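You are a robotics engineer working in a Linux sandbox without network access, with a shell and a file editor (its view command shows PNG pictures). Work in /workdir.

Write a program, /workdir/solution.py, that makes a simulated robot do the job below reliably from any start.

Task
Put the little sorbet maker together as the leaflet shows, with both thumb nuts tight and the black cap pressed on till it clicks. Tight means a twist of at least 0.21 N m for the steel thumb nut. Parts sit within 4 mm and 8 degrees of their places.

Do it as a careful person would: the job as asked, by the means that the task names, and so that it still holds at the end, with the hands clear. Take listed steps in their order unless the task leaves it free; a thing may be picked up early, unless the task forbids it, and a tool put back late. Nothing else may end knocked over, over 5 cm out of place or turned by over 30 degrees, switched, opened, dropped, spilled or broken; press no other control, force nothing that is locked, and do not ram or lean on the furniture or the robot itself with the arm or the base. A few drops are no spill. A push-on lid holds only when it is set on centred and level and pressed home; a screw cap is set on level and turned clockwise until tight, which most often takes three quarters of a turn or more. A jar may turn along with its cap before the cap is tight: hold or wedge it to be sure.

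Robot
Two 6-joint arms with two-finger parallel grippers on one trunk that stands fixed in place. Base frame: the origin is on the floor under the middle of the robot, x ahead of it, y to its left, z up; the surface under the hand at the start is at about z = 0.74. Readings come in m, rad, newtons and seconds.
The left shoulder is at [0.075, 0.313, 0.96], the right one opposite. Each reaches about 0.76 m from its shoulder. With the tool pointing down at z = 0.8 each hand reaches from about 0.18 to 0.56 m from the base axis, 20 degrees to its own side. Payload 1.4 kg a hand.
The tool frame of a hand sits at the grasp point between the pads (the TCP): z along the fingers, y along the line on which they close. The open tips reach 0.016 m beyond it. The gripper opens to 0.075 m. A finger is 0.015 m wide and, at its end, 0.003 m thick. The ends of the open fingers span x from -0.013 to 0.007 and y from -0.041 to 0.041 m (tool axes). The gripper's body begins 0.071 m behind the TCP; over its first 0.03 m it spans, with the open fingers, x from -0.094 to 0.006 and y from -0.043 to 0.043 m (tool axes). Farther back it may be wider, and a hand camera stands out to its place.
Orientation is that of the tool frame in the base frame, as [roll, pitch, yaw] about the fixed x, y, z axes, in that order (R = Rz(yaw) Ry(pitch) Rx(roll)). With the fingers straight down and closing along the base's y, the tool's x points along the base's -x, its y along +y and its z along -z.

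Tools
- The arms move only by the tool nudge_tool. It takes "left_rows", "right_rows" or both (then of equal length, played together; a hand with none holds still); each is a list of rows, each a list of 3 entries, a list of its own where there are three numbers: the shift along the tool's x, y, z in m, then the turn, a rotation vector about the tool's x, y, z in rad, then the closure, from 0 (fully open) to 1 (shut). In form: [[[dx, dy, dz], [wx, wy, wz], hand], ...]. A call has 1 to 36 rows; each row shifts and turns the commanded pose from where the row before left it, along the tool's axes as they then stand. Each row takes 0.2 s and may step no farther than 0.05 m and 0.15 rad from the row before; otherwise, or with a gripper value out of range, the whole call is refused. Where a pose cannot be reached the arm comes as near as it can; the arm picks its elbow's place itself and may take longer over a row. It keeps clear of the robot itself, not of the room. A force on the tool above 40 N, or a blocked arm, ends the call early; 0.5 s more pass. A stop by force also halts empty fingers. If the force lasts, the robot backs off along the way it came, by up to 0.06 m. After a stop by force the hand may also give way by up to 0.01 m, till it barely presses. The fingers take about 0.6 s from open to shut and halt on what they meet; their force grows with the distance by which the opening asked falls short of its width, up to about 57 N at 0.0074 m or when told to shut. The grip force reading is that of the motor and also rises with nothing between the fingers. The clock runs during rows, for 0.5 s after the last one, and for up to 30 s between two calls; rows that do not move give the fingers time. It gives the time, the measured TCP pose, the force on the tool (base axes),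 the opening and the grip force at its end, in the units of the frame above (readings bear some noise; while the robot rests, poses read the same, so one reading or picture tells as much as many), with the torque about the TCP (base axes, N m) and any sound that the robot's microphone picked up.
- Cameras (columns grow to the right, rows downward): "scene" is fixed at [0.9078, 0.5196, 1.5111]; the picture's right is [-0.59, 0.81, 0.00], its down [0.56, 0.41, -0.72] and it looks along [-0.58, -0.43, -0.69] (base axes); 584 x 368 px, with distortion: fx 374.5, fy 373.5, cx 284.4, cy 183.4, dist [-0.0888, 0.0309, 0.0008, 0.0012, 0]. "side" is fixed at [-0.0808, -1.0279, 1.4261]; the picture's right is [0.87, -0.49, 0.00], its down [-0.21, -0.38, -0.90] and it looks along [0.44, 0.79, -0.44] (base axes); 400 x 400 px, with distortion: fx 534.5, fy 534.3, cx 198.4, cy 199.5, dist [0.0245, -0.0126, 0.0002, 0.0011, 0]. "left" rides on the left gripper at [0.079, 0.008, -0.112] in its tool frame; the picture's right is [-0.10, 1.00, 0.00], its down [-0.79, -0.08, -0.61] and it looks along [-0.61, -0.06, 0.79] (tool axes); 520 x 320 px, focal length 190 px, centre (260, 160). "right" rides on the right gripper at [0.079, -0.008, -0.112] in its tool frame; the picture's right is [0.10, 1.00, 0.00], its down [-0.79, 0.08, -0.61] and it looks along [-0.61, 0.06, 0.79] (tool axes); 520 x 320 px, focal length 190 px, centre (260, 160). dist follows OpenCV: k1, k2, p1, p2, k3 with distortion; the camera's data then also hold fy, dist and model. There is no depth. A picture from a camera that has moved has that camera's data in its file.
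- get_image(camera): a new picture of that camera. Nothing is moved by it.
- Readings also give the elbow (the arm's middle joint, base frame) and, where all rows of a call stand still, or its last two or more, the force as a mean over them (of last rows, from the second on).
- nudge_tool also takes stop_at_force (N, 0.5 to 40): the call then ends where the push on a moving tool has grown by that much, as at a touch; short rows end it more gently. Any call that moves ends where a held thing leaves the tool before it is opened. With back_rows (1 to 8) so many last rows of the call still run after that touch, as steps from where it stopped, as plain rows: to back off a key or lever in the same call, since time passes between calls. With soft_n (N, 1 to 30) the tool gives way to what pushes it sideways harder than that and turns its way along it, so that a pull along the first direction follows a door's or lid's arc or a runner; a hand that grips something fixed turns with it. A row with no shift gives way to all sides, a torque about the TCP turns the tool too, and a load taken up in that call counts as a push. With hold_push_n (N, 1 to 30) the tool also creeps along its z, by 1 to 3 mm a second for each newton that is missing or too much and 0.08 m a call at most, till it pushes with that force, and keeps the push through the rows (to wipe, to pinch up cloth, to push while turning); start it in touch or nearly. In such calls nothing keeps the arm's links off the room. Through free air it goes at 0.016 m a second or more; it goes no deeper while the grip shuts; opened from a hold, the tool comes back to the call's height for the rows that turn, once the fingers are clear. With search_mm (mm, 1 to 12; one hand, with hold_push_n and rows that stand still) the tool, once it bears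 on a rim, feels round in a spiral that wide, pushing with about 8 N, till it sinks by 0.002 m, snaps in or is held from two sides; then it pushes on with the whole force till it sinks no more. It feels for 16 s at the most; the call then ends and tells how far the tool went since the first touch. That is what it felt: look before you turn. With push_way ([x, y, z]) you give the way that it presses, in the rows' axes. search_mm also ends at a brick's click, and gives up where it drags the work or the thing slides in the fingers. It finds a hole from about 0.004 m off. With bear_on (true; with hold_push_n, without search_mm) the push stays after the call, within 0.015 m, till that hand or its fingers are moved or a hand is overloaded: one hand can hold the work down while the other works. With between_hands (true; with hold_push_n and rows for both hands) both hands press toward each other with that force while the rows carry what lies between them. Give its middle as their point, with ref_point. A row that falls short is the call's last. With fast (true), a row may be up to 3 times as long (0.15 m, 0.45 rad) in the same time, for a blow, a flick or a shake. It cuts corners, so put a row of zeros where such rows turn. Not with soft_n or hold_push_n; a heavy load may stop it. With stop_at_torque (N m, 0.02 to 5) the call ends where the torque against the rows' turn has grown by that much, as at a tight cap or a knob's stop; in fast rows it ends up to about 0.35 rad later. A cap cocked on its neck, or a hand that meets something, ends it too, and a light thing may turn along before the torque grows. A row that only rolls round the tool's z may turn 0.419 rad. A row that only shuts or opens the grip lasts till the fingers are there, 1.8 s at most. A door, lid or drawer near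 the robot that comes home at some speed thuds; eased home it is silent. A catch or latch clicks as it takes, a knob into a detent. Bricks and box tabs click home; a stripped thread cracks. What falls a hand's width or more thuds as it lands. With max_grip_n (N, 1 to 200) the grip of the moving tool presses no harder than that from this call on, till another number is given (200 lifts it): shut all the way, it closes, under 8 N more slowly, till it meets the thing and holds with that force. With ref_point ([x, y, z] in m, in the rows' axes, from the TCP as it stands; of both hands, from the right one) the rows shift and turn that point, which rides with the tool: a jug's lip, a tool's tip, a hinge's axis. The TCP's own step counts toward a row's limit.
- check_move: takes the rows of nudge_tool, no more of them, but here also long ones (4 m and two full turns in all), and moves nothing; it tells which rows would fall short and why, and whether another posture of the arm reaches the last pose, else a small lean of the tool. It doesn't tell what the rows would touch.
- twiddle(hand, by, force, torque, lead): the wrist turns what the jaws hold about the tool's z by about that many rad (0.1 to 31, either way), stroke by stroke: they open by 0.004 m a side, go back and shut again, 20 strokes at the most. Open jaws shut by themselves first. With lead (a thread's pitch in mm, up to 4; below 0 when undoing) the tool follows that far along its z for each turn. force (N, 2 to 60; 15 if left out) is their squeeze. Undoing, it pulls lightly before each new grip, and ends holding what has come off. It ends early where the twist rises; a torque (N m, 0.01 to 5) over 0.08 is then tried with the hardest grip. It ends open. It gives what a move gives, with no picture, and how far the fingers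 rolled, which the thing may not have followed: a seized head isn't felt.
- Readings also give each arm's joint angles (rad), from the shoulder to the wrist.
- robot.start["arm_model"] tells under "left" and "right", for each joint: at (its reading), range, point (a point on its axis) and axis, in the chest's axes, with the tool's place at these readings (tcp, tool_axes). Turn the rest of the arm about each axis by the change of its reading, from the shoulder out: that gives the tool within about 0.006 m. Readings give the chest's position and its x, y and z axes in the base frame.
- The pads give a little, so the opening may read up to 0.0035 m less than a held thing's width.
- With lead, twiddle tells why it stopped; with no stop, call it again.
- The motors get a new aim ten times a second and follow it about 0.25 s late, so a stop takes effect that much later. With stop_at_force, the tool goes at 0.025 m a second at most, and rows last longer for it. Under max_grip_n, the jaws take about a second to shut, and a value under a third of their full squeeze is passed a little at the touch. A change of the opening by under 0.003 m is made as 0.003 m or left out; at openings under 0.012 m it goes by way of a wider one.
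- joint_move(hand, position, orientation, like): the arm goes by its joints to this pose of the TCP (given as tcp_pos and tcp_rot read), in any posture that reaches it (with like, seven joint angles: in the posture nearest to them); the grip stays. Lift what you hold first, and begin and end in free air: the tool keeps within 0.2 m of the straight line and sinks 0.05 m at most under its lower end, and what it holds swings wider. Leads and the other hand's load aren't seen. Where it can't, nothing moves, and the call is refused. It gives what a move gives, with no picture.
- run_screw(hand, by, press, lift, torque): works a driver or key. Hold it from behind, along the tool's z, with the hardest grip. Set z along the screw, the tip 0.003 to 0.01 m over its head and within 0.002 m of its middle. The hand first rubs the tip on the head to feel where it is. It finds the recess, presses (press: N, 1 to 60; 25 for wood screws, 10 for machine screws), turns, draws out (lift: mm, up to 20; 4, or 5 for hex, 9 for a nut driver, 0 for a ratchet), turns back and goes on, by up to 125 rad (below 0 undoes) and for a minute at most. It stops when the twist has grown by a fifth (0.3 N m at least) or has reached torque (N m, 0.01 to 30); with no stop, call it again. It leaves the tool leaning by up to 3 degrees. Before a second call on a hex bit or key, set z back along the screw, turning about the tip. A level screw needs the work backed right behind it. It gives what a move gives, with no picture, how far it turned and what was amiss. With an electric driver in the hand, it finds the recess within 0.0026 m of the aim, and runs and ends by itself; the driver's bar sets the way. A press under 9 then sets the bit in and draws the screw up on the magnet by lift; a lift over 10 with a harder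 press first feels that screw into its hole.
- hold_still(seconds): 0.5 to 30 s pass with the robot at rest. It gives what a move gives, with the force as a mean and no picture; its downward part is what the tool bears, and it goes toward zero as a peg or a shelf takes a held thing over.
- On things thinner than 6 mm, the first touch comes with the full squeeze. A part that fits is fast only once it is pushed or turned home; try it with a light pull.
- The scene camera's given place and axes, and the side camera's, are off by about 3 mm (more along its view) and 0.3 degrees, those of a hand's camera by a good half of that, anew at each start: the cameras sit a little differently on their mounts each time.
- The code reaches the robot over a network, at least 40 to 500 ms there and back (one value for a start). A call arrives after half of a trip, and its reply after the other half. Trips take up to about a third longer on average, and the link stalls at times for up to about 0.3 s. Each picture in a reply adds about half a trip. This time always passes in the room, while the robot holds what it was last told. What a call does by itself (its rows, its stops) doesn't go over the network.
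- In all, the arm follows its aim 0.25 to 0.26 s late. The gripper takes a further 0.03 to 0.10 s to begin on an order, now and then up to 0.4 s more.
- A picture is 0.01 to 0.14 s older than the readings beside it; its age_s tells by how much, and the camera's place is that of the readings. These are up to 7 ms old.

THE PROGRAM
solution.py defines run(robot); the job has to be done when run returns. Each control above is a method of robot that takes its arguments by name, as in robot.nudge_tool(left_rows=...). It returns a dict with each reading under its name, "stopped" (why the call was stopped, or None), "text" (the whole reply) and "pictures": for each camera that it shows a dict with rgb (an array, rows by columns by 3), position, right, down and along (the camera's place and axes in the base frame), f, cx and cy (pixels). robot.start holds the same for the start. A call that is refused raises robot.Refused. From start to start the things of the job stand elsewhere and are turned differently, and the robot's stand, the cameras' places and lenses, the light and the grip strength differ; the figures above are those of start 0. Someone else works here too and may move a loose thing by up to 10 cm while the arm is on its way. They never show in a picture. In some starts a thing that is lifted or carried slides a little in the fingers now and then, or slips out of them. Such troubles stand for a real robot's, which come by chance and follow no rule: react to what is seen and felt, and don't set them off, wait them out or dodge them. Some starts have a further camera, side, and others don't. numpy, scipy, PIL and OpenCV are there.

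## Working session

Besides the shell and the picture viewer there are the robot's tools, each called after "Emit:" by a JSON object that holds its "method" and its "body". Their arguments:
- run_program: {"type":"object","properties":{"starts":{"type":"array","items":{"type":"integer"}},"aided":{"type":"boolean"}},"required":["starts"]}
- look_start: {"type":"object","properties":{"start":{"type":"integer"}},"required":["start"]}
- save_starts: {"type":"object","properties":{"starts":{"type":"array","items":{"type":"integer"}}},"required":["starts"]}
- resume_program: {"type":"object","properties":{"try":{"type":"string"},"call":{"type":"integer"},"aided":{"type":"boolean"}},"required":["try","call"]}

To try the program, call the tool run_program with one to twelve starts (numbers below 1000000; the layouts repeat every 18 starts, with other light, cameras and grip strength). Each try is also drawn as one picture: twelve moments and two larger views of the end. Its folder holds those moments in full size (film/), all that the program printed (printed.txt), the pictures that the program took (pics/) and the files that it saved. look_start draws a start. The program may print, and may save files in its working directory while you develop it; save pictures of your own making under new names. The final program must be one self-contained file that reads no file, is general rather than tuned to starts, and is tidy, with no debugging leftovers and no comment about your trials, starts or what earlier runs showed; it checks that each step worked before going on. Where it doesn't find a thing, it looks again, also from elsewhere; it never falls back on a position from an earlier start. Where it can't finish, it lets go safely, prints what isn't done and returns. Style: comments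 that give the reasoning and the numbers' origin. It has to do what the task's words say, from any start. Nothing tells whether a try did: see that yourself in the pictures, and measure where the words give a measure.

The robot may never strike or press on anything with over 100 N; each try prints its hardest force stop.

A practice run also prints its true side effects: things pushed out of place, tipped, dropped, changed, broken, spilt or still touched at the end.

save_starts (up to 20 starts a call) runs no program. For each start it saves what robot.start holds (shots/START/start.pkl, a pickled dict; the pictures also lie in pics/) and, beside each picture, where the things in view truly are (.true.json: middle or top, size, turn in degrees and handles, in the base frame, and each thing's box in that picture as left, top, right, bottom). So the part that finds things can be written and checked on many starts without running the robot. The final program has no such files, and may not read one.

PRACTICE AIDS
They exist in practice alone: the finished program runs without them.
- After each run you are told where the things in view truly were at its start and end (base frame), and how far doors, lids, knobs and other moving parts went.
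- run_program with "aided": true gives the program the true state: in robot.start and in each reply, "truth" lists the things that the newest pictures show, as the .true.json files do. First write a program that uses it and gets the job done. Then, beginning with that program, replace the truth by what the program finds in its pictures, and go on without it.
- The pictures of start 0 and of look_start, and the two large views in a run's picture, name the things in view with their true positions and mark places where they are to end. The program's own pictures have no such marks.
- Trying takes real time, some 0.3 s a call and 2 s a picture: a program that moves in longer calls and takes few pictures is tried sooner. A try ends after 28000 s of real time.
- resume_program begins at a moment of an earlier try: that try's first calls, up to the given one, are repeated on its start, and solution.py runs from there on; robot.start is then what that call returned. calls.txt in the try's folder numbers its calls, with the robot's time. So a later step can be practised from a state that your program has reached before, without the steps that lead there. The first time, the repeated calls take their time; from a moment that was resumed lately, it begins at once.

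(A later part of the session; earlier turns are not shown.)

```bash
cd /workdir && cat src/d_view.py src/e_shape.py
```

```text
# ----------------------------------------------------------------------------
# Pictures of the hand cameras, and the calibration of the arms from them.
# ----------------------------------------------------------------------------
# A finger in slices from its tip: z, from x, to x, thickness (tool frame, mm).
FINGER = np.array([[16, -5, 1, 3], [0, -14, 7, 7], [-55, -64, 13, 25], [-69, -94, 13, 27]]) * MM


def gripper_corners(opening):
    """Corners of the two fingers and of the gripper's body (tool frame)."""
    finger = np.array([[x, opening / 2 + y, z] for z, *xs, thick in FINGER for x in xs for y in (0, thick)])
    body = np.array(list(itertools.product([-0.094, 0.01], [-0.043, 0.043], [-0.069, -0.105])))
    return [finger, finger * [1, -1, 1], body]


GREEN, RED, BLACK = range(3)
# What the calibration leaves unexplained in a picture's pose (m, rad): in its own postures, and in far other ones.
VIEW_SPREAD = np.array([0.4 * MM] * 3 + [0.0008] * 3)
LOOSE_VIEW = np.array([2.5 * MM] * 3 + [0.008] * 3)


class View:
    """A picture of a hand's camera, with the state of the arm when it was taken."""

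    def __init__(self, arm, picture):
        self.arm, self.rgb, self.f = arm, picture["rgb"], picture["f"]
        # Array indices count from the middle of the first pixel.
        self.centre = np.array([picture["cx"], picture["cy"]]) - 0.5
        self.reading = camera_pose(picture)
        self.skew = difference(self.reading, forward(arm.side, arm.q) @ camera_mount(arm.side))
        self.q, self.play, self.opening = arm.angles(self.reading), arm.play.copy(), arm.opening
        self.rest = np.zeros(6)
        self.place(self.rest)
        self.spread, self.blockers = VIEW_SPREAD, []
        self.clear = cv2.erode(self.free_mask(4), np.ones((5, 5)), borderValue=0)
        # Lightness and colour; the colour counts extra, as green on grey differs in little else.
        smooth = cv2.GaussianBlur(self.rgb.astype(np.float32), (0, 0), 0.6)
        self.colour = cv2.cvtColor(smooth, cv2.COLOR_RGB2YCrCb) * np.float32([1, 1.5, 1.5])
        # How green, red and black each pixel is, up to 255. Wood has under 2.2 times as much red as green.
        r, g, b = np.moveaxis(smooth, 2, 0)
        tints = 14 * (g - r) / (r + g + 20) - 0.7, 8 * (r - 2.2 * g) / (r + g + b + 20) - 0.25, 2.5 - smooth.max(2) / 35
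        self.tints = np.uint8(255 * np.clip(np.dstack(tints), 0, 1))
        self.faint = 5.0        # step in colour per pixel at which an edge counts half
        self.field = cv2.GaussianBlur(edge_field(self.colour, self.faint) * (self.clear > 0)[..., None], (0, 0), 0.8)

    def place(self, rest):
        """Set the camera's pose from the calibration and a small rest beyond it."""
        self.frames = self.arm.true_frames(self.q, self.play)
        self.camera = moved(self.frames[6] @ self.arm.mount(), rest)
        self.tool = self.camera @ inv(self.arm.mount())

    def set_camera(self, camera):
        self.rest = difference(camera, self.frames[6] @ self.arm.mount())
        self.place(self.rest)

    def by_errors(self):
        """Derivative of the camera's pose by the arm's calibration unknowns."""
        position, R = self.camera[:3, 3], self.tool[:3, :3]
        joints = jacobian(self.frames, position)
        foot = carried(position - SHOULDER[self.arm.side])
        return np.hstack([joints, joints * gravity_torque(self.frames), foot, np.kron(np.eye(2), R)])

    def project(self, points):
        """Pixels and depths of points in the base frame."""
        c = (points - self.camera[:3, 3]) @ self.camera[:3, :3]
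        return c[..., :2] / np.maximum(c[..., 2:], 1e-3) * self.f + self.centre, c[..., 2]

    def rays(self, pixels):
        c = np.concatenate([(pixels - self.centre) / self.f, np.ones(pixels.shape[:-1] + (1,))], -1)
        return unit(c @ self.camera[:3, :3].T)

    def by_point(self, points):
        """Derivative of the pixels by the points: shape (n, 2, 3)."""
        R = self.camera[:3, :3]
        c = (points - self.camera[:3, 3]) @ R
        z = np.maximum(c[:, 2], 1e-3)[:, None, None]
        return self.f / z * (R.T[None, :2] - c[:, :2, None] / z * R[:, 2])

    def free_mask(self, margin):
        """Nonzero where the hand's own gripper does not cover the picture."""
        mask = np.full(self.rgb.shape[:2], 255, np.uint8)
        for corners in gripper_corners(self.opening):
            pixels = self.project(apply(self.tool, corners))[0]
            cv2.fillConvexPoly(mask, cv2.convexHull(np.round(pixels).astype(np.int32)), 0)
        mask[280:, 150:370] = 0     # the wrist behind the body
        return cv2.erode(mask, cv2.getStructuringElement(cv2.MORPH_ELLIPSE, (2 * margin + 1,) * 2))


def find_features(view):
    sift = cv2.SIFT_create(1500, contrastThreshold=0.02, enable_precise_upscale=True)
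    keys, codes = sift.detectAndCompute(cv2.cvtColor(view.rgb, cv2.COLOR_RGB2GRAY), view.free_mask(9))
    return np.array([key.pt for key in keys]), np.sqrt(codes / codes.sum(1, keepdims=True))


def match_features(a, b, features_a, features_b, gate):
    """Index pairs of like features whose rays pass each other within gate (rad)."""
    (pixels_a, codes_a), (pixels_b, codes_b) = features_a, features_b
    rays_a, rays_b = a.rays(pixels_a), b.rays(pixels_b)
    base = unit(b.camera[:3, 3] - a.camera[:3, 3])
    possible = ((np.abs(unit(np.cross(base, rays_a)) @ rays_b.T) < gate) & (rays_a @ rays_b.T > 0.5)
                & ((rays_a @ base)[:, None] - rays_b @ base > -gate))
    cost = np.where(possible, 2 - 2 * codes_a @ codes_b.T, 4)
    best, second = np.partition(cost, 1, axis=1)[:, :2].T
    partner = cost.argmin(1)
    i = np.flatnonzero((best < 0.64 * second) & (best < 0.22) & (cost.argmin(0)[partner] == np.arange(len(cost))))
    j = partner[i]
    if gate > 0.05:
        # While the poses are still degrees off, the pairs must agree among themselves.
        if len(i) < 15:
            return i[:0], j[:0]
        _, agree = cv2.findEssentialMat((pixels_a[i] - a.centre) / a.f, (pixels_b[j] - b.centre) / b.f, np.eye(3),
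                                        cv2.USAC_ACCURATE, 0.999, 0.8 / a.f)
        keep = agree[:, 0] > 0 if agree is not None and agree.sum() >= 12 else np.zeros(len(i), bool)
        i, j = i[keep], j[keep]
    return i, j


def feature_tracks(views, features, gate):
    """Features that show the same point: view index, point index and pixel of each."""
    starts = np.cumsum([0] + [len(pixels) for pixels, _ in features])
    links = [np.zeros((0, 2), int)]
    for m, n in itertools.combinations(range(len(views)), 2):
        if views[m].camera[:3, 2] @ views[n].camera[:3, 2] > 0.4:
            i, j = match_features(views[m], views[n], features[m], features[n], gate)
            links.append(np.c_[i + starts[m], j + starts[n]])
    links = np.vstack(links)
    graph = sparse.coo_matrix((np.ones(len(links)), links.T), shape=(starts[-1],) * 2)
    count, point = connected_components(graph, directed=False)
    view = np.repeat(np.arange(len(views)), np.diff(starts))
    size = np.bincount(point)
    distinct = np.bincount(np.unique(point * len(views) + view) // len(views), minlength=count)
    keep = (size[point] >= 2) & (distinct[point] == size[point])
    return view[keep], np.unique(point[keep], return_inverse=True)[1], np.vstack([f[0] for f in features])[keep]


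def feature_equations(views, tracks, scale):
    """Normal equations for the cameras' poses, the points triangulated and taken out."""
    view, point, pixels = tracks
    count = point.max() + 1
    origin = np.array([v.camera[:3, 3] for v in views])[view]

    def per_point(values):
        total = np.zeros((count,) + values.shape[1:])
        np.add.at(total, point, values)
        return total

    rays, miss, by_point = np.zeros((len(view), 3)), np.zeros((len(view), 2)), np.zeros((len(view), 2, 3))
    for k, v in enumerate(views):
        rays[view == k] = v.rays(pixels[view == k])
    across = np.eye(3) - rays[:, :, None] * rays[:, None]
    points = np.linalg.solve(per_point(across) + 1e-7 * np.eye(3), per_point(across @ origin[..., None]))[..., 0]
    depth = np.zeros(len(view))
    for repeat in range(3):
        for k, v in enumerate(views):
            own = view == k
            seen, depth[own] = v.project(points[point[own]])
            miss[own], by_point[own] = seen - pixels[own], v.by_point(points[point[own]])
        in_front = per_point(1.0 * ((depth < 0.08) | (depth > 20)))[point] == 0
        weight = in_front / (1 + (miss ** 2).sum(1) / scale ** 2) ** 2 / 0.3 ** 2
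        weighted = np.swapaxes(by_point, 1, 2) * weight[:, None, None]
        spread = np.linalg.inv(per_point(weighted @ by_point) + 0.01 * np.eye(3))
        step = -(spread @ per_point(weighted @ miss[..., None]))[..., 0]
        if repeat < 2:
            points += step
    miss += (by_point @ step[point][..., None])[..., 0]
    by_camera = np.concatenate([-by_point, np.cross(by_point, (points[point] - origin)[:, None])], 2)
    weighted = np.swapaxes(by_camera, 1, 2) * weight[:, None, None]
    coupling = np.zeros((len(views), 6, count, 3))
    coupling[view, :, point, :] = weighted @ by_point
    coupling = coupling.reshape(-1, count, 3)
    H = -np.einsum("apj,pjk->apk", coupling, spread).reshape(len(coupling), -1) @ coupling.reshape(len(coupling), -1).T
    g = np.zeros(6 * len(views))
    for k in range(len(views)):
        own, block = view == k, slice(6 * k, 6 * k + 6)
        H[block, block] += (weighted[own] @ by_camera[own]).sum(0)
        g[block] = (weighted[own] @ miss[own][..., None]).sum(0)[:, 0]
    return H, g


# The spread of a body's pose when it stands on the table.
STANDING = np.array([0.05, 0.05, 0.5 * MM, 0.003, 0.003, 0.5])


def adjust(arms, views, H, g, bodies=()):
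    """One step of the arms' error models, from normal equations for the cameras and for bodies on the table."""
    size, count = len(ERROR_MEAN) * len(arms), len(views)
    A = np.hstack([np.zeros((len(g), size)), np.eye(len(g))])
    for k, view in enumerate(views):
        first = len(ERROR_MEAN) * arms.index(view.arm)
        A[6 * k:6 * k + 6, first:first + len(ERROR_MEAN)] = view.by_errors()
    standing = [difference(b.pose, upright([*b.position[:2], TABLE], heading(b.pose))) for b in bodies]
    off = np.concatenate([arm.errors - ERROR_MEAN for arm in arms] + [view.rest for view in views] + standing)
    stiffness = np.concatenate([ERROR_SPREAD] * len(arms) + [VIEW_SPREAD] * count + [STANDING] * len(bodies)) ** -2
    step = -np.linalg.solve(A.T @ H @ A + np.diag(stiffness), A.T @ g + stiffness * off)
    for arm, change in zip(arms, np.split(step[:size], len(arms))):
        arm.errors = arm.errors + change
    changes = step[size:].reshape(-1, 6)
    for view, change in zip(views, changes):
        view.rest = view.rest + change
        view.place(view.rest)
    for body, change in zip(bodies, changes[count:]):
        body.pose = moved(body.pose, change)


def calibrate(arms, views):
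    """Fit both arms' error models to the features that the pictures share; returns these."""
    for arm in arms:
        arm.skew = np.mean([view.skew for view in views if view.arm is arm], 0)
    for view in views:
        view.q = view.arm.angles(view.reading)
        view.place(view.rest)
    features = [find_features(view) for view in views]
    # The first matches allow for the 6 degrees by which the readings may be off.
    for gate, scales in ((0.14, (8, 6, 4, 3, 2, 1.5, 1, 1)), (0.008, (1, 0.8, 0.8, 0.8))):
        tracks = feature_tracks(views, features, gate)
        if len(tracks[0]) < 50:
            raise Trouble("the pictures show too little to calibrate the arms")
        for scale in scales:
            adjust(arms, views, *feature_equations(views, tracks, scale))
    return tracks


def level(arms, views, tracks, bodies):
    """Calibrate on, with bodies that stand on the table; that also makes the table level, at its nominal height."""
    for reach in (2, 1.5, 1, 1):
        # The shapes are a few tenths of a millimetre off all over, so their many edges count less.
        H, g = (0.03 * part for part in edge_equations(views, bodies, (), reach))
        by_features, pull = feature_equations(views, tracks, 0.8)
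        H[:len(pull), :len(pull)] += by_features
        g[:len(pull)] += pull
        adjust(arms, views, H, g, bodies)

# ----------------------------------------------------------------------------
# Shapes: the edges that a picture should show of a thing, and what it hides.
# ----------------------------------------------------------------------------
class Shape:
    """A thing made of turned and prismatic pieces; sizes are given in mm."""

    def __init__(self, name, spacing=1.5, folds=0):
        self.name, self.spacing = name, spacing * MM
        self.folds = folds      # how often it looks the same in a full turn; 0 if it is round
        self.points, self.tangents = np.zeros((0, 3)), np.zeros((0, 3))
        self.walls, self.discs, self.blocks, self.pinches, self.spots = [], [], [], [], {}
        self.low, self.high = np.full(3, np.inf), np.full(3, -np.inf)

    def add(self, points, tangents):
        self.points = np.vstack([self.points, points])
        self.tangents = np.vstack([self.tangents, np.broadcast_to(tangents, points.shape)])
        return self.cover(points)

    def cover(self, points):
        self.low, self.high = np.minimum(self.low, points.min(0)), np.maximum(self.high, points.max(0))
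        return self

    @property
    def middle(self):
        return (self.low + self.high) / 2

    def shares(self, length):
        n = max(2, round(length / self.spacing))
        return (np.arange(n) + 0.5) / n

    def edge(self, a, b):
        a, b = np.array(a) * MM, np.array(b) * MM
        return self.add(a + np.outer(self.shares(norm(b - a)), b - a), unit(b - a))

    def outline(self, corners, z):
        for a, b in zip(corners, np.roll(corners, -1, 0)):
            self.edge([*a, z], [*b, z])
        return self

    def circle(self, radius, z, at=(0, 0)):
        angle = 2 * np.pi * self.shares(2 * np.pi * radius * MM)
        ring = np.c_[np.cos(angle), np.sin(angle), 0 * angle]
        return self.add((radius * ring + [*at, z]) * MM, np.cross(EZ, ring))

    def turned(self, profile, at=(0, 0), smooth=()):
        """A piece turned about z from (radius, z) points; smooth ones show no edge."""
        for i, (radius, z) in enumerate(profile):
            if radius > 0 and i not in smooth:
                self.circle(radius, z, at)
        for (r0, z0), (r1, z1) in itertools.pairwise(np.array(profile) * MM):
            (self.discs if z0 == z1 else self.walls).append((np.array([*at, 0]) * MM, r0, z0, r1, z1))
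        return self

    def prism(self, corners, z0, z1):
        self.outline(corners, z0).outline(corners, z1)
        for corner in corners:
            self.edge([*corner, z0], [*corner, z1])
        return self.block(np.array([[*corner, z] for corner in corners for z in (z0, z1)]) * MM)

    def box(self, x, y, z):
        return self.prism(rectangle(x, y), *z)

    def block(self, corners):
        """A convex piece (m) that hides things but adds no edges."""
        self.blocks.append(np.unique(ConvexHull(corners).equations.round(6), axis=0))
        return self.cover(corners)

    def slab(self, x, y, z):
        return self.block(np.array(list(itertools.product(x, y, z))) * MM)

    def paint(self, tint, spots):
        """Spots inside the thing that show this tint from every side."""
        self.spots[tint] = np.array(spots) * MM
        return self

    def skin(self):
        """Points about a centimetre apart on the edges and round walls."""
        ring = np.array([[np.cos(a), np.sin(a), 0] for a in np.arange(0, 360, 15) * DEG])
        points = np.vstack([self.points] + [at + (r0 + (r1 - r0) * s) * ring + (z0 + (z1 - z0) * s) * EZ
                                            for at, r0, z0, r1, z1 in self.walls for s in np.linspace(0, 1, 10)])
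        return points[np.unique(np.floor(points / 0.012), axis=0, return_index=True)[1]]

    def pinch(self, centre, axes, width, cost=0.0):
        """A place to grip: its middle, the lines on which the fingers may close there, and its width."""
        for axis in np.atleast_2d(axes):
            self.pinches.append((np.array(centre) * MM, axis, width * MM, cost))
        return self

    def edges_from(self, eye):
        """Sharp edges and the outlines of round walls as seen from eye (own frame)."""
        points, tangents = [self.points], [self.tangents]
        for at, r0, z0, r1, z1 in self.walls:
            x, y, z = eye - at
            share = (r0 + (r1 - r0) * (z - z0) / (z1 - z0)) / np.hypot(x, y)
            if z1 > z0 and abs(share) < 1:
                for angle in np.arctan2(y, x) + np.arccos(share) * np.array([-1, 1]):
                    out = np.array([np.cos(angle), np.sin(angle), 0])
                    a, b = at + r0 * out + z0 * EZ, at + r1 * out + z1 * EZ
                    points.append(a + np.outer(self.shares(norm(b - a)), b - a))
                    tangents.append(np.broadcast_to(unit(b - a), points[-1].shape))
        return np.vstack(points), np.vstack(tangents)

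    def hides(self, eye, points):
        """Which points lie behind this shape as seen from eye (own frame)."""
        ray = points - eye
        end = 1 - 1.2 * MM / norm(ray)      # a point on the surface does not hide itself
        hidden = np.zeros(len(points), bool)
        with np.errstate(divide="ignore", invalid="ignore"):
            for at, r0, z0, r1, z1 in self.walls:
                e, slope = eye - at, (r1 - r0) / (z1 - z0)
                radius = r0 + slope * (e[2] - z0)
                a = ray[:, 0] ** 2 + ray[:, 1] ** 2 - (slope * ray[:, 2]) ** 2
                b = ray[:, :2] @ e[:2] - radius * slope * ray[:, 2]
                root = np.sqrt(b * b - a * (e[:2] @ e[:2] - radius ** 2))
                for t in ((-b - root) / a, (-b + root) / a):
                    z = e[2] + t * ray[:, 2]
                    hidden |= (t > 0) & (t < end) & ((z - z0) * (z - z1) < 0)
            for at, r0, z, r1, _ in self.discs:
                t = (z - eye[2]) / ray[:, 2]
                radius = norm((eye - at + t[:, None] * ray)[:, :2])
                hidden |= (t > 0) & (t < end) & ((radius - r0) * (radius - r1) < 0)
            for faces in self.blocks:
                speed = ray @ faces[:, :3].T
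                t = -(faces[:, :3] @ eye + faces[:, 3] + 0.1 * MM) / speed
                hidden |= np.where(speed < 0, t, 0).max(1) < np.minimum(np.where(speed >= 0, t, 1).min(1), end)
        return hidden

    def distance(self, points):
        """Distance of points (own frame) from the surface; below zero inside a block."""
        least = np.full(len(points), np.inf)
        for at, r0, z0, r1, z1 in self.walls + self.discs:
            r, z = np.hypot(points[:, 0] - at[0], points[:, 1] - at[1]) - r0, points[:, 2] - z0
            t = np.clip((r * (r1 - r0) + z * (z1 - z0)) / ((r1 - r0) ** 2 + (z1 - z0) ** 2), 0, 1)
            least = np.minimum(least, np.hypot(r - t * (r1 - r0), z - t * (z1 - z0)))
        for faces in self.blocks:
            least = np.minimum(least, (faces[:, :3] @ points.T + faces[:, 3:]).max(0))
        return least


def rectangle(x, y):
    """Corners from two ranges; a single number is a width about zero."""
    (x0, x1), (y0, y1) = ((-v / 2, v / 2) if np.isscalar(v) else v for v in (x, y))
    return np.array([[x0, y0], [x1, y0], [x1, y1], [x0, y1]])


def hexagon(across_flats):
    angle = np.arange(6) * 60 * DEG
    return across_flats / np.sqrt(3) * np.c_[np.cos(angle), np.sin(angle)]


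class Body:
    """A shape at a pose.

    For a fit it also has the pose at which it is expected (in the frame of its base, if it rides
    on one) and the spread (m, rad; base axes) that it may have about that.
    """

    def __init__(self, shape, pose, spread=None, expected=None, base=None):
        self.shape, self.pose, self.spread = shape, pose, spread
        self.expected, self.base = pose if expected is None else expected, base
        self.score = self.seen = 0.0
        self.lost = False       # whether it has to be looked for anew

    @property
    def position(self):
        return self.pose[:3, 3]


def in_sight(view, points, bodies):
    """Which points are in the picture and hidden neither by bodies nor by a hand."""
    pixels, depth = view.project(points)
    keep = (depth > 0.02) & (sample(view.clear, pixels) > 252)
    eye = view.camera[:3, 3]
    rays = unit(points - eye)
    for body in [*bodies, *view.blockers]:
        # Only rays that pass through the ball round a body need the exact test.
        middle = apply(body.pose, body.shape.middle) - eye
        near = keep & (middle @ middle - np.maximum(rays @ middle, 0) ** 2 < norm(body.shape.high - body.shape.low) ** 2 / 4)
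        if near.any():
            back = inv(body.pose)
            keep[near] = ~body.shape.hides(apply(back, eye), apply(back, points[near]))
    return keep


def visible_edges(view, body, others):
    """Edge points of body in sight: points, pixels, normals in the picture, weights."""
    points, tangents = body.shape.edges_from(apply(inv(body.pose), view.camera[:3, 3]))
    points, tangents = apply(body.pose, points), tangents @ body.pose[:3, :3].T
    keep = in_sight(view, points, [body, *others])
    points, pixels = points[keep], view.project(points[keep])[0]
    along = (view.by_point(points) @ tangents[keep][..., None])[..., 0]
    # Points that crowd in the picture tell no more than one every 3 pixels would.
    weights = np.minimum(norm(along) * body.shape.spacing / 3, 1)
    return points, pixels, unit(along)[:, ::-1] * [1, -1], weights


def sample(image, pixels):
    """Bilinear look-up; zero outside the picture."""
    flat = pixels.reshape(-1, 2).astype(np.float32)
    grid = np.pad(flat, ((0, -len(flat) % 1024 or 1024), (0, 0))).reshape(-1, 1024, 2)
    values = cv2.remap(image, grid, None, cv2.INTER_LINEAR)
    return values.reshape(-1, *image.shape[2:])[:len(flat)].reshape(pixels.shape[:-1] + image.shape[2:])
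```

```bash
cd /workdir && cat src/f_parts.py src/g_fit.py src/h_find.py
```

```text
# ----------------------------------------------------------------------------
# The parts, measured (mm) by fitting these shapes to close pictures of them.
# Each has its origin under its axis and z up, as it is to sit in the end.
# ----------------------------------------------------------------------------
TABLE = 0.74
STUD_X, STUD_TOP = 98, 197


def pail_shape():
    pail = Shape("pail", 2.5, folds=2)
    pail.turned([(0, 0), (71, 0), (83, 141), (74, 141), (63, 14), (0, 14)], smooth=[4])
    for radius, z in ((73, 16), (74, 31), (80.5, 106), (81.5, 120)):     # the two hoops
        pail.circle(radius, z)
    pail.turned([(51, 14), (51, 30), (43.3, 30), (43.3, 14)], smooth=[0, 3])    # the ring for the can
    for side in (1, -1):
        pail.box(sorted((80 * side, 113 * side)), 28.5, (159, 172))
        pail.box(sorted((80 * side, 88 * side)), 28, (87, 159))
        pail.turned([(4, 172), (4, STUD_TOP - 0.5), (0, STUD_TOP - 0.5)], at=(STUD_X * side, 0))
    return pail.paint(GREEN, [(x, y, 166) for x in (-106, -87, 87, 106) for y in (-9, 9)])


def dasher_shape():
    dasher = Shape("dasher", folds=2).turned([(5.9, 6), (5.9, 165), (0, 165)], smooth=[0])
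    dasher.box(9, 9, (165, 185)).turned([(3.4, 185), (3.4, 196), (0, 196)])
    dasher.box(73, 6, (0, 6)).box(6, 73, (0, 6))
    for side in (1, -1):
        blade = sorted((24.2 * side, 35.9 * side))
        dasher.box(blade, 6.3, (8, 103)).box(6.3, blade, (8, 67))
    return dasher


def bridge_shape():
    bridge = Shape("bridge", 2, folds=2).box(224, 30, (0, 12))
    for x, radius in ((-STUD_X, 4.9), (0, 7), (STUD_X, 4.9)):
        bridge.circle(radius, 0, (x, 0)).circle(radius, 12, (x, 0))
    return bridge.paint(GREEN, [(x, y, 8) for x in (-80, -55, -25, 25, 55, 80) for y in (-7, 7)])


def crank_shape():
    crank = Shape("crank", 1.2, folds=1).box(24, 24, (0, 18)).box((12, 73.5), 13.7, (11, 17))
    crank.outline(rectangle(10, 10), 0).outline(rectangle(10, 10), 18)
    crank.paint(GREEN, [(-8, 0, 9), (0, 8, 9), (0, -8, 9), (20, 0, 14), (35, 0, 14)])
    crank.paint(RED, [(66, 0, z) for z in (32, 40, 48, 56)])
    return crank.turned([(5.5, 17), (11, 34.5), (11, 57), (6, 66), (0, 66)], at=(66, 0), smooth=[1])


def bench_shape():
    """The fixed board for the small parts, and what stands round it and must be left alone."""
    bench = Shape("bench", 4, folds=1).box((-160, 30), 250, (0, 8))
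    for x, y, top in (((-20, 20), (55, 65), 20), ((-20, 20), (-65, -55), 20), ((-82, -42), (-42, -32), 19)):
        bench.box(x, y, (8, top))
    bench.box((-172, -122), (190, 480), (0, 8)).circle(68, 4, (-27, 256)).edge((67, -270, 0), (67, 150, 0))
    # The other kit's roof, column and small parts, and the other leaflets, which lean toward the robot.
    for x, y, top in (((-97, 43), (186, 326), 36), ((-164, -130), (202, 234), 94), ((-165, -129), (245, 480), 40),
                      ((67, 300), (-750, -272), 268), ((67, 300), (152, 650), 268)):
        bench.slab(x, y, (0, top))
    # Our leaflet leans back.
    bench.block(np.array([(x, y, z) for y in (-272, 152) for x, z in ((67, 0), (255, 268), (300, 268), (300, 0))]) * MM)
    return bench


BENCH, PAIL, DASHER, BRIDGE, CRANK = bench_shape(), pail_shape(), dasher_shape(), bridge_shape(), crank_shape()
BOARD = Shape("board", 2, folds=1).box((-160, 30), 250, (0, 8))
CAN = Shape("can", 2).turned([(0, 0), (42, 0), (42, 135), (40, 135), (40, 4), (0, 4)], smooth=[4])
LID = Shape("lid").turned([(0, 0), (38.5, 0), (38.5, 7), (46, 7), (46, 10.5), (14, 10.5), (14, 27), (6.7, 27),
                           (6.7, 0)], smooth=[2, 8])
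NUT = Shape("nut", 1, folds=6).prism(hexagon(25), 7, 18).turned([(4, 0), (9, 0), (9, 7)]).circle(4, 18)
CAP = Shape("cap", 1).turned([(0, 0), (10.9, 0), (10.9, 16), (0, 20)]).paint(BLACK, grid([5, 5, 0], 5) + [0, 0, 10])


def level_axes(step, end=180):
    angle = np.arange(0, end, step) * DEG
    return np.c_[np.cos(angle), np.sin(angle), 0 * angle]


# The can is wider than the gripper opens, so it is taken by its wall. A higher cost marks a less firm hold.
CAN.pinch((41, 0, 124), EX, 2)
DASHER.pinch((0, 0, 154), level_axes(15), 12)
LID.pinch((0, 0, 20), EX, 28)
BRIDGE.pinch((0, 0, 7), EY, 30).pinch((0, 0, 6), EZ, 12, cost=3)
CRANK.pinch((0, 0, 11), EY, 24).pinch((66, 0, 46), level_axes(15), 22, cost=6).pinch((0, 0, 9), EZ, 18, cost=6)
# On the corners that the pictures show of a nut the fingers close to 25 mm and hold flat; on its sides, only to 28.
NUT.pinch((0, 0, 13), EX, 28.9).pinch((0, 0, 12.5), EY, 28.9, cost=3)
CAP.pinch((0, 0, 10), EX, 22)

# ----------------------------------------------------------------------------
# Fitting shapes to pictures. Most parts are bright steel that mirrors the room,
# so only edges count, whichever side of them is the lighter.
# ----------------------------------------------------------------------------
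def edge_offsets(view, pixels, normals, reach):
    """For each point the likeliest edge across it: its offset (px) and strength (0 to 1)."""
    steps = np.arange(-np.ceil(2.5 * reach + 1.5), np.ceil(2.5 * reach + 1.5) + 0.1, 0.5)
    sideways = np.array([-1.0, 0, 1])[:, None, None, None] * (normals[:, ::-1] * [1, -1])[:, None]
    profile = sample(view.colour, pixels[:, None] + steps[:, None] * normals[:, None] + sideways).mean(0)
    slope, steps = norm(profile[:, 2:] - profile[:, :-2]), steps[2:-2]
    before, middle, after = slope[:, :-2], slope[:, 1:-1], slope[:, 2:]
    strength = middle ** 2 / (middle ** 2 + view.faint ** 2) * ((middle > before) & (middle >= after))
    # A strong edge has a weak halo beside it, which must not be taken for one.
    strength *= np.minimum(1, 2 * middle / (maximum_filter1d(middle, 11, axis=1) + 1e-6)) ** 2
    pick = np.arange(len(pixels)), (strength * np.exp(-0.5 * (steps / reach) ** 2)).argmax(1)
    fine = 0.25 * (after - before)[pick] / np.maximum((2 * middle - before - after)[pick], 1e-6)
    return steps[pick[1]] + np.clip(fine, -0.25, 0.25), strength[pick]


def edge_equations(views, bodies, others, reach):
    """Normal equations for the poses of the cameras and then of the bodies.

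    Each body gets a score (the share of its edges that is seen where it should
    be) and the number of its edge points in sight.
    """
    size = 6 * (len(views) + len(bodies))
    H, g = np.zeros((size, size)), np.zeros(size)
    for i, body in enumerate(bodies, len(views)):
        found = body.seen = 0.0
        for k, view in enumerate(views):
            points, pixels, normals, weights = visible_edges(view, body, [b for b in (*bodies, *others) if b is not body])
            if len(points) == 0:
                continue
            # A view that is only planned has no picture; it is taken to show what it should.
            planned = view.colour is None
            offset, strength = (0 * weights, 0.7) if planned else edge_offsets(view, pixels, normals, reach)
            found += weights @ (strength * np.exp(-0.5 * (offset / 0.7) ** 2))
            body.seen += weights.sum()
            weights = weights * strength / (1 + (offset / reach) ** 2) ** 2 / (0.5 * reach) ** 2
            by_point = (normals[:, None] @ view.by_point(points))[:, 0]
            J = np.c_[-by_point, -np.cross(points - view.camera[:3, 3], by_point),
                      by_point, np.cross(points - body.position, by_point)]
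            index = np.r_[6 * k:6 * k + 6, 6 * i:6 * i + 6]
            H[np.ix_(index, index)] += J.T * weights @ J
            g[index] -= J.T @ (weights * offset)
        body.score = found / (body.seen + 3)
    return H, g


def prior_equations(views, bodies, rests):
    """Normal equations that hold the cameras and the bodies to where they are expected."""
    J, misses = np.eye(6 * (len(views) + len(bodies))), list(rests)
    for i, body in enumerate(bodies, len(views)):
        misses.append(difference(body.pose, body.base.pose @ body.expected if body.base else body.expected))
        if body.base:
            k = len(views) + bodies.index(body.base)
            J[6 * i:6 * i + 6, 6 * k:6 * k + 6] = -carried(body.position - body.base.position)
    weighted = J.T / np.concatenate([item.spread for item in (*views, *bodies)]) ** 2
    return weighted @ J, weighted @ np.concatenate(misses)


def fit(views, bodies, others=(), reaches=(3, 2, 1.5, 1, 1, 0.8), trust=1.0):
    """Move the bodies till their edges, which count by trust, lie on those in the pictures.

    The cameras may give a little too; returns their poses.
    """
    rests = np.zeros((len(views), 6))
    for reach in reaches:
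        (H, g), (stiffness, pull) = edge_equations(views, bodies, others, reach), prior_equations(views, bodies, rests)
        steps = -np.linalg.solve(trust * H + stiffness, trust * g + pull).reshape(-1, 6)
        rests += steps[:len(views)]
        for view, rest in zip(views, rests):
            view.place(view.rest + rest)
        for body, step in zip(bodies, steps[len(views):]):
            body.pose = moved(body.pose, step)
    cameras = [view.camera for view in views]
    for view in views:
        view.place(view.rest)
    return cameras


def edge_field(colour, faint):
    """Edge strength times (cos, sin) of twice the edge normal's angle; clutter averages out in it."""
    gx, gy = (cv2.Sobel(colour, cv2.CV_32F, *order, scale=1 / 8) for order in ((1, 0), (0, 1)))
    xx, yy, xy = (cv2.transform(product, np.ones((1, 3))) for product in (gx * gx, gy * gy, gx * gy))
    return np.dstack([xx - yy, 2 * xy]) / (cv2.dilate(xx + yy, np.ones((3, 3))) + faint ** 2)[..., None]


def doubled(normals):
    return np.c_[normals[:, 0] ** 2 - normals[:, 1] ** 2, 2 * normals[:, 0] * normals[:, 1]]


def search(views, shape, poses, shifts, others=()):
    """Try each pose with each shift (base axes); returns the best pose and its score."""
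    scores = np.zeros((len(poses), len(shifts)))
    for score, pose in zip(scores, poses):
        total = 3.0
        for view in views:
            points, pixels, normals, weights = visible_edges(view, Body(shape, pose), others)
            if len(points) < 5:
                continue
            # Over a small range the outline only moves in the picture, so one map serves all shifts.
            middle = points.mean(0)
            moves = view.project(middle + shifts)[0] - view.project(middle)[0]
            margin = min(int(np.abs(moves).max()) + 2, 60)
            low = np.floor(pixels.min(0)).astype(int)
            template = np.zeros((*(pixels.max(0) - low + 2).astype(int)[::-1], 2), np.float32)
            np.add.at(template, tuple(np.round(pixels - low).astype(int).T[::-1]), weights[:, None] * doubled(normals))
            size = np.array(template.shape[1::-1]) + 2 * margin
            window = cv2.warpAffine(view.field, np.c_[np.eye(2), margin - low], size, flags=cv2.INTER_NEAREST)
            score += sample(cv2.matchTemplate(window, template, cv2.TM_CCORR), moves + margin)
            total += weights.sum()
        score /= total
    i, k = np.unravel_index(scores.argmax(), scores.shape)
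    return shift(shifts[k]) @ poses[i], scores[i, k]


class Plan:
    """The pictures laid over each other on level planes. An edge shows sharply only at its true height."""
    CELL, LAYER = 2 * MM, 3 * MM
    BORDER = 65     # empty cells all round, for shapes that stick out of the plan

    def __init__(self, views, low, high):
        self.views, self.layers = views, {}
        self.low, self.size = np.array(low), np.ceil((np.array(high) - low) / self.CELL).astype(int)

    def layer(self, k):
        """At the height k * LAYER, maps (per cent) of level edges in 4 directions, of upright edges and of the tints.

        An edge that runs square to a map's direction counts below zero in it.
        """
        if k in self.layers:
            return self.layers[k]
        size, corner = self.size, np.r_[self.low, k * self.LAYER]
        total, count = np.zeros((6, *size[::-1]), np.float32), np.zeros(size[::-1], np.float32)
        for view in self.views:
            away = corner - view.camera[:3, 3]
            x, y = np.meshgrid(*(np.float32(away[i] + self.CELL * np.arange(size[i])) for i in (0, 1)), sparse=True)
            R = view.camera[:3, :3]
            lens = np.array([[view.f, 0, view.centre[0]], [0, view.f, view.centre[1]], [0, 0, 1]])
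            warp = lens @ R.T @ np.c_[self.CELL * EX, self.CELL * EY, away]
            colour, tints, clear = (cv2.warpPerspective(image, warp, size, flags=cv2.WARP_INVERSE_MAP | cv2.INTER_LINEAR)
                                    for image in (view.colour, view.tints, view.clear))
            # Steep views from near count most; what lies behind the camera does not count.
            squared, height = x * x + y * y + np.float32(1e-4), float(max(-away[2], 1e-3))
            weight = height / (squared + (height ** 2 + 0.01)) ** 1.5 * (clear > 252)
            weight *= float(R[0, 2]) * x + float(R[1, 2]) * y > 0.03 + height * R[2, 2]
            cos, sin = np.moveaxis(edge_field(colour, view.faint), 2, 0) * weight
            # An upright edge points away from the spot under the camera.
            total[:3] += [cos, sin, ((y * y - x * x) * cos - 2 * x * y * sin) / squared]
            total[3:] += np.moveaxis(tints, 2, 0) * (weight / 255)
            count += weight
        cos, sin, *others = (cv2.GaussianBlur(100 * t / (count + 3), (0, 0), 0.7) for t in total)
        maps = np.int8(np.round([cos, 0.707 * (cos + sin), sin, 0.707 * (sin - cos), *others]))
        self.layers[k] = np.pad(maps, ((0, 0), (self.BORDER,) * 2, (self.BORDER,) * 2))
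        return self.layers[k]

    def scan(self, shape, poses, others, count):
        """Slide the poses (given at x = y = 0) over the plan; returns the likeliest few free places."""
        best, which = np.zeros(self.size[::-1], np.float32), np.zeros(self.size[::-1], int)
        for i, pose in enumerate(poses):
            eye = apply(inv(pose), pose[:3, 3] + [-0.4, 0, 1])
            points, tangents = shape.edges_from(eye)
            keep = ~shape.hides(eye, points)
            points, tangents = points[keep], tangents[keep] @ pose[:3, :3].T
            # Directions 4 to 7 are square to 0 to 3; then come upright edges and the tints.
            steep = np.abs(tangents[:, 2]) > 0.8
            maps = np.where(steep, 8, np.round(np.arctan2(tangents[:, 0], -tangents[:, 1]) / np.pi * 8).astype(int) % 8)
            # Signs of each kind must show, or any straight line on the table would pass for a part.
            kinds = [(points[own], maps[own], own.mean() ** 0.5)
                     for own in (steep, ~steep & ((maps + 2) % 8 < 4), ~steep & ((maps + 2) % 8 >= 4)) if own.any()]
            kinds += [(spots, np.full(len(spots), 9 + tint), 0.4) for tint, spots in shape.spots.items()]
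            score = 0
            for points, maps, weight in kinds:
                picks = np.unique(np.linspace(0, len(points) - 1, 60).astype(int))
                cells = np.round(apply(pose, points[picks]) / [self.CELL, self.CELL, self.LAYER]).astype(int)
                total = np.zeros(self.size[::-1], np.int16)
                for (x, y, k), m in zip(cells + [self.BORDER, self.BORDER, 0], maps[picks]):
                    window = self.layer(k)[m - 4 * (m >= 4), y:y + self.size[1], x:x + self.size[0]]
                    (np.subtract if 4 <= m < 8 else np.add)(total, window, out=total)
                score = score + weight * cv2.log(np.maximum(total, 0) / np.float32(100 * len(picks)) + np.float32(0.03))
            score = np.exp(score / sum(weight for *_, weight in kinds))
            which[score > best] = i
            best = np.maximum(best, score)
        y, x = np.nonzero(best == cv2.dilate(best, np.ones((9, 9))))
        places = (shift(*(self.low + self.CELL * np.array([x[k], y[k]])), 0) @ poses[which[y[k], x[k]]]
                  for k in np.argsort(-best[y, x])[:500])
        return list(itertools.islice((pose for pose in places if has_room(shape, pose, others)), count))


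def has_room(shape, pose, others):
    """Whether a shape's middle keeps out of the other things."""
    middle = apply(pose, shape.points.mean(0, keepdims=True))
    return all(other.shape.distance(apply(inv(other.pose), middle))[0] > 2 * MM for other in others)


def tinted(views, body):
    """How well the tint that shows least is seen where the body should have it (0 to 1)."""
    shares = [1.0]
    for tint, spots in body.shape.spots.items():
        pixels = [view.project(apply(body.pose, spots))[0] for view in views]
        clear = np.array([sample(view.clear, p) for view, p in zip(views, pixels)]) / 255
        seen = np.array([sample(view.tints, p)[:, tint] for view, p in zip(views, pixels)]) / 255
        shares.append((clear * seen).sum() / (clear.sum() + 0.1))
    return min(shares)


def best_views(views, body, others, count):
    """The views that show most of a body."""
    shown = [visible_edges(view, body, others)[3].sum() for view in views]
    return [views[k] for k in np.argsort(shown)[::-1][:count] if shown[k] > 3]


def refine(views, shape, pose, others, reach=0.006, turn=0.0):
    """The body that fits best within about reach (m) and turn (rad) of pose."""
    views = best_views(views, Body(shape, pose), others, 7)
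    middle = shift(shape.middle)
    turns = grid([turn, turn, turn * (shape.folds > 0)], max(turn, 1e-3))
    poses = [pose @ moved(middle, np.r_[0, 0, 0, t]) @ inv(middle) for t in turns]
    pose, _ = search(views, shape, poses, grid([reach] * 3, max(reach / 8, MM)), others)
    body = Body(shape, pose, [0.004] * 3 + [0.1] * 3)
    fit(views, [body], others)
    return body


# ----------------------------------------------------------------------------
# Finding a part anywhere on the table.
# ----------------------------------------------------------------------------
def resting(shape, step, leans, floors):
    """Poses in all headings (step in degrees), for each lean (pitch, roll) and floor (mm over the table)."""
    poses = []
    for pitch, roll in leans:
        lean = spin(1, pitch * DEG) @ spin(0, roll * DEG)
        lean = shift(-apply(lean, shape.middle)) @ lean
        folds = (shape.folds or 360) if pitch == roll == 0 else 1
        poses += [upright([0, 0, TABLE + floor * MM - apply(lean, shape.points)[:, 2].min()], yaw * DEG) @ lean
                  for floor in floors for yaw in np.arange(0, 360 / folds, step)]
    return poses


def likely_poses(shape):
    """The usual poses of a shape, then the rarer ones. Small parts may lie on the board (8 mm) or lean on a rib."""
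    tipped = [(30, 0), (60, 0), (0, 60), (90, 0), (0, 90), (120, 0), (180, 0)]
    if shape is BENCH:
        return [[upright([0, 0, TABLE], yaw * DEG) @ shift(-BOARD.middle * [1, 1, 0]) for yaw in range(-3, 4)]]
    if shape is PAIL:
        return [resting(shape, 3, [(0, 0)], [0])]
    if shape is BRIDGE:
        return [resting(shape, 2, [(0, 0)], [0, 8, 20]) + resting(shape, 2, [(0, 22)], [8]),
                resting(shape, 2, [(0, 22), (3, 0), (0, 90)], [0, 12])]
    if shape is CRANK:
        return [resting(shape, 5, [(8, 0), (16, 0)], [0, 8]) + resting(shape, 5, [(0.1, 0)], [8]), resting(shape, 5, [(0, 88), (0, -88), (-40, 180)], [0, 8])]
    if shape in (NUT, CAP):
        return [resting(shape, 12, [(0, 0)], [0, 8]), resting(shape, 18, tipped, [0, 8])]
    return [resting(shape, 6, [(0, 0)], [0]), resting(shape, 4, [(0, 180)] + [(0, roll) for roll in (90, 80)], [0])]


def merit(views, body, others):
    """How well a fitted body explains the pictures; one that floats or is sunk in the table is no find."""
    floor = apply(body.pose, body.shape.points)[:, 2].min() - TABLE
    if body.shape in (BENCH, PAIL, CAN, LID, DASHER):
        floor /= 5      # these are found before the table's height is known well
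    highest = 0.022 if body.shape in (BRIDGE, CRANK) else 0.011
    misplaced = max(-0.002 - floor, floor - highest, 0) / 0.004
    tint = tinted(best_views(views, body, others, 7), body)
    return body.score * min(1, 0.3 + tint) * np.exp(-misplaced ** 2)


# Over 18 layouts, true finds had a merit above this and false ones one below it.
SURE = {BENCH: 0.48, PAIL: 0.5, CAN: 0.46, DASHER: 0.5, LID: 0.65, BRIDGE: 0.68, CRANK: 0.55, NUT: 0.61, CAP: 0.58}


def find(plan, shape, others):
    """The body of this shape that the plan's pictures show best, with its merit as its score."""
    def tried(pose, turn):
        body = refine(plan.views, shape, pose, others, turn=turn)
        body.score = merit(plan.views, body, others) * has_room(shape, body.pose, others)
        return body

    best = Body(shape, shift(0, 0, -1))
    for poses in likely_poses(shape):
        places = plan.scan(BOARD if shape is BENCH else shape, poses, others, 2 if shape is PAIL else 6)
        found = [tried(pose, 0.0) for pose in places]
        found.sort(key=lambda body: -body.score)
        if found and found[0].score < SURE[shape] + 0.05 and shape not in (BENCH, PAIL):
            found += [tried(body.pose, 0.2) for body in found[:2]]
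        best = max([best, *found], key=lambda body: body.score)
        if best.score > SURE[shape]:
            break
    return best
```

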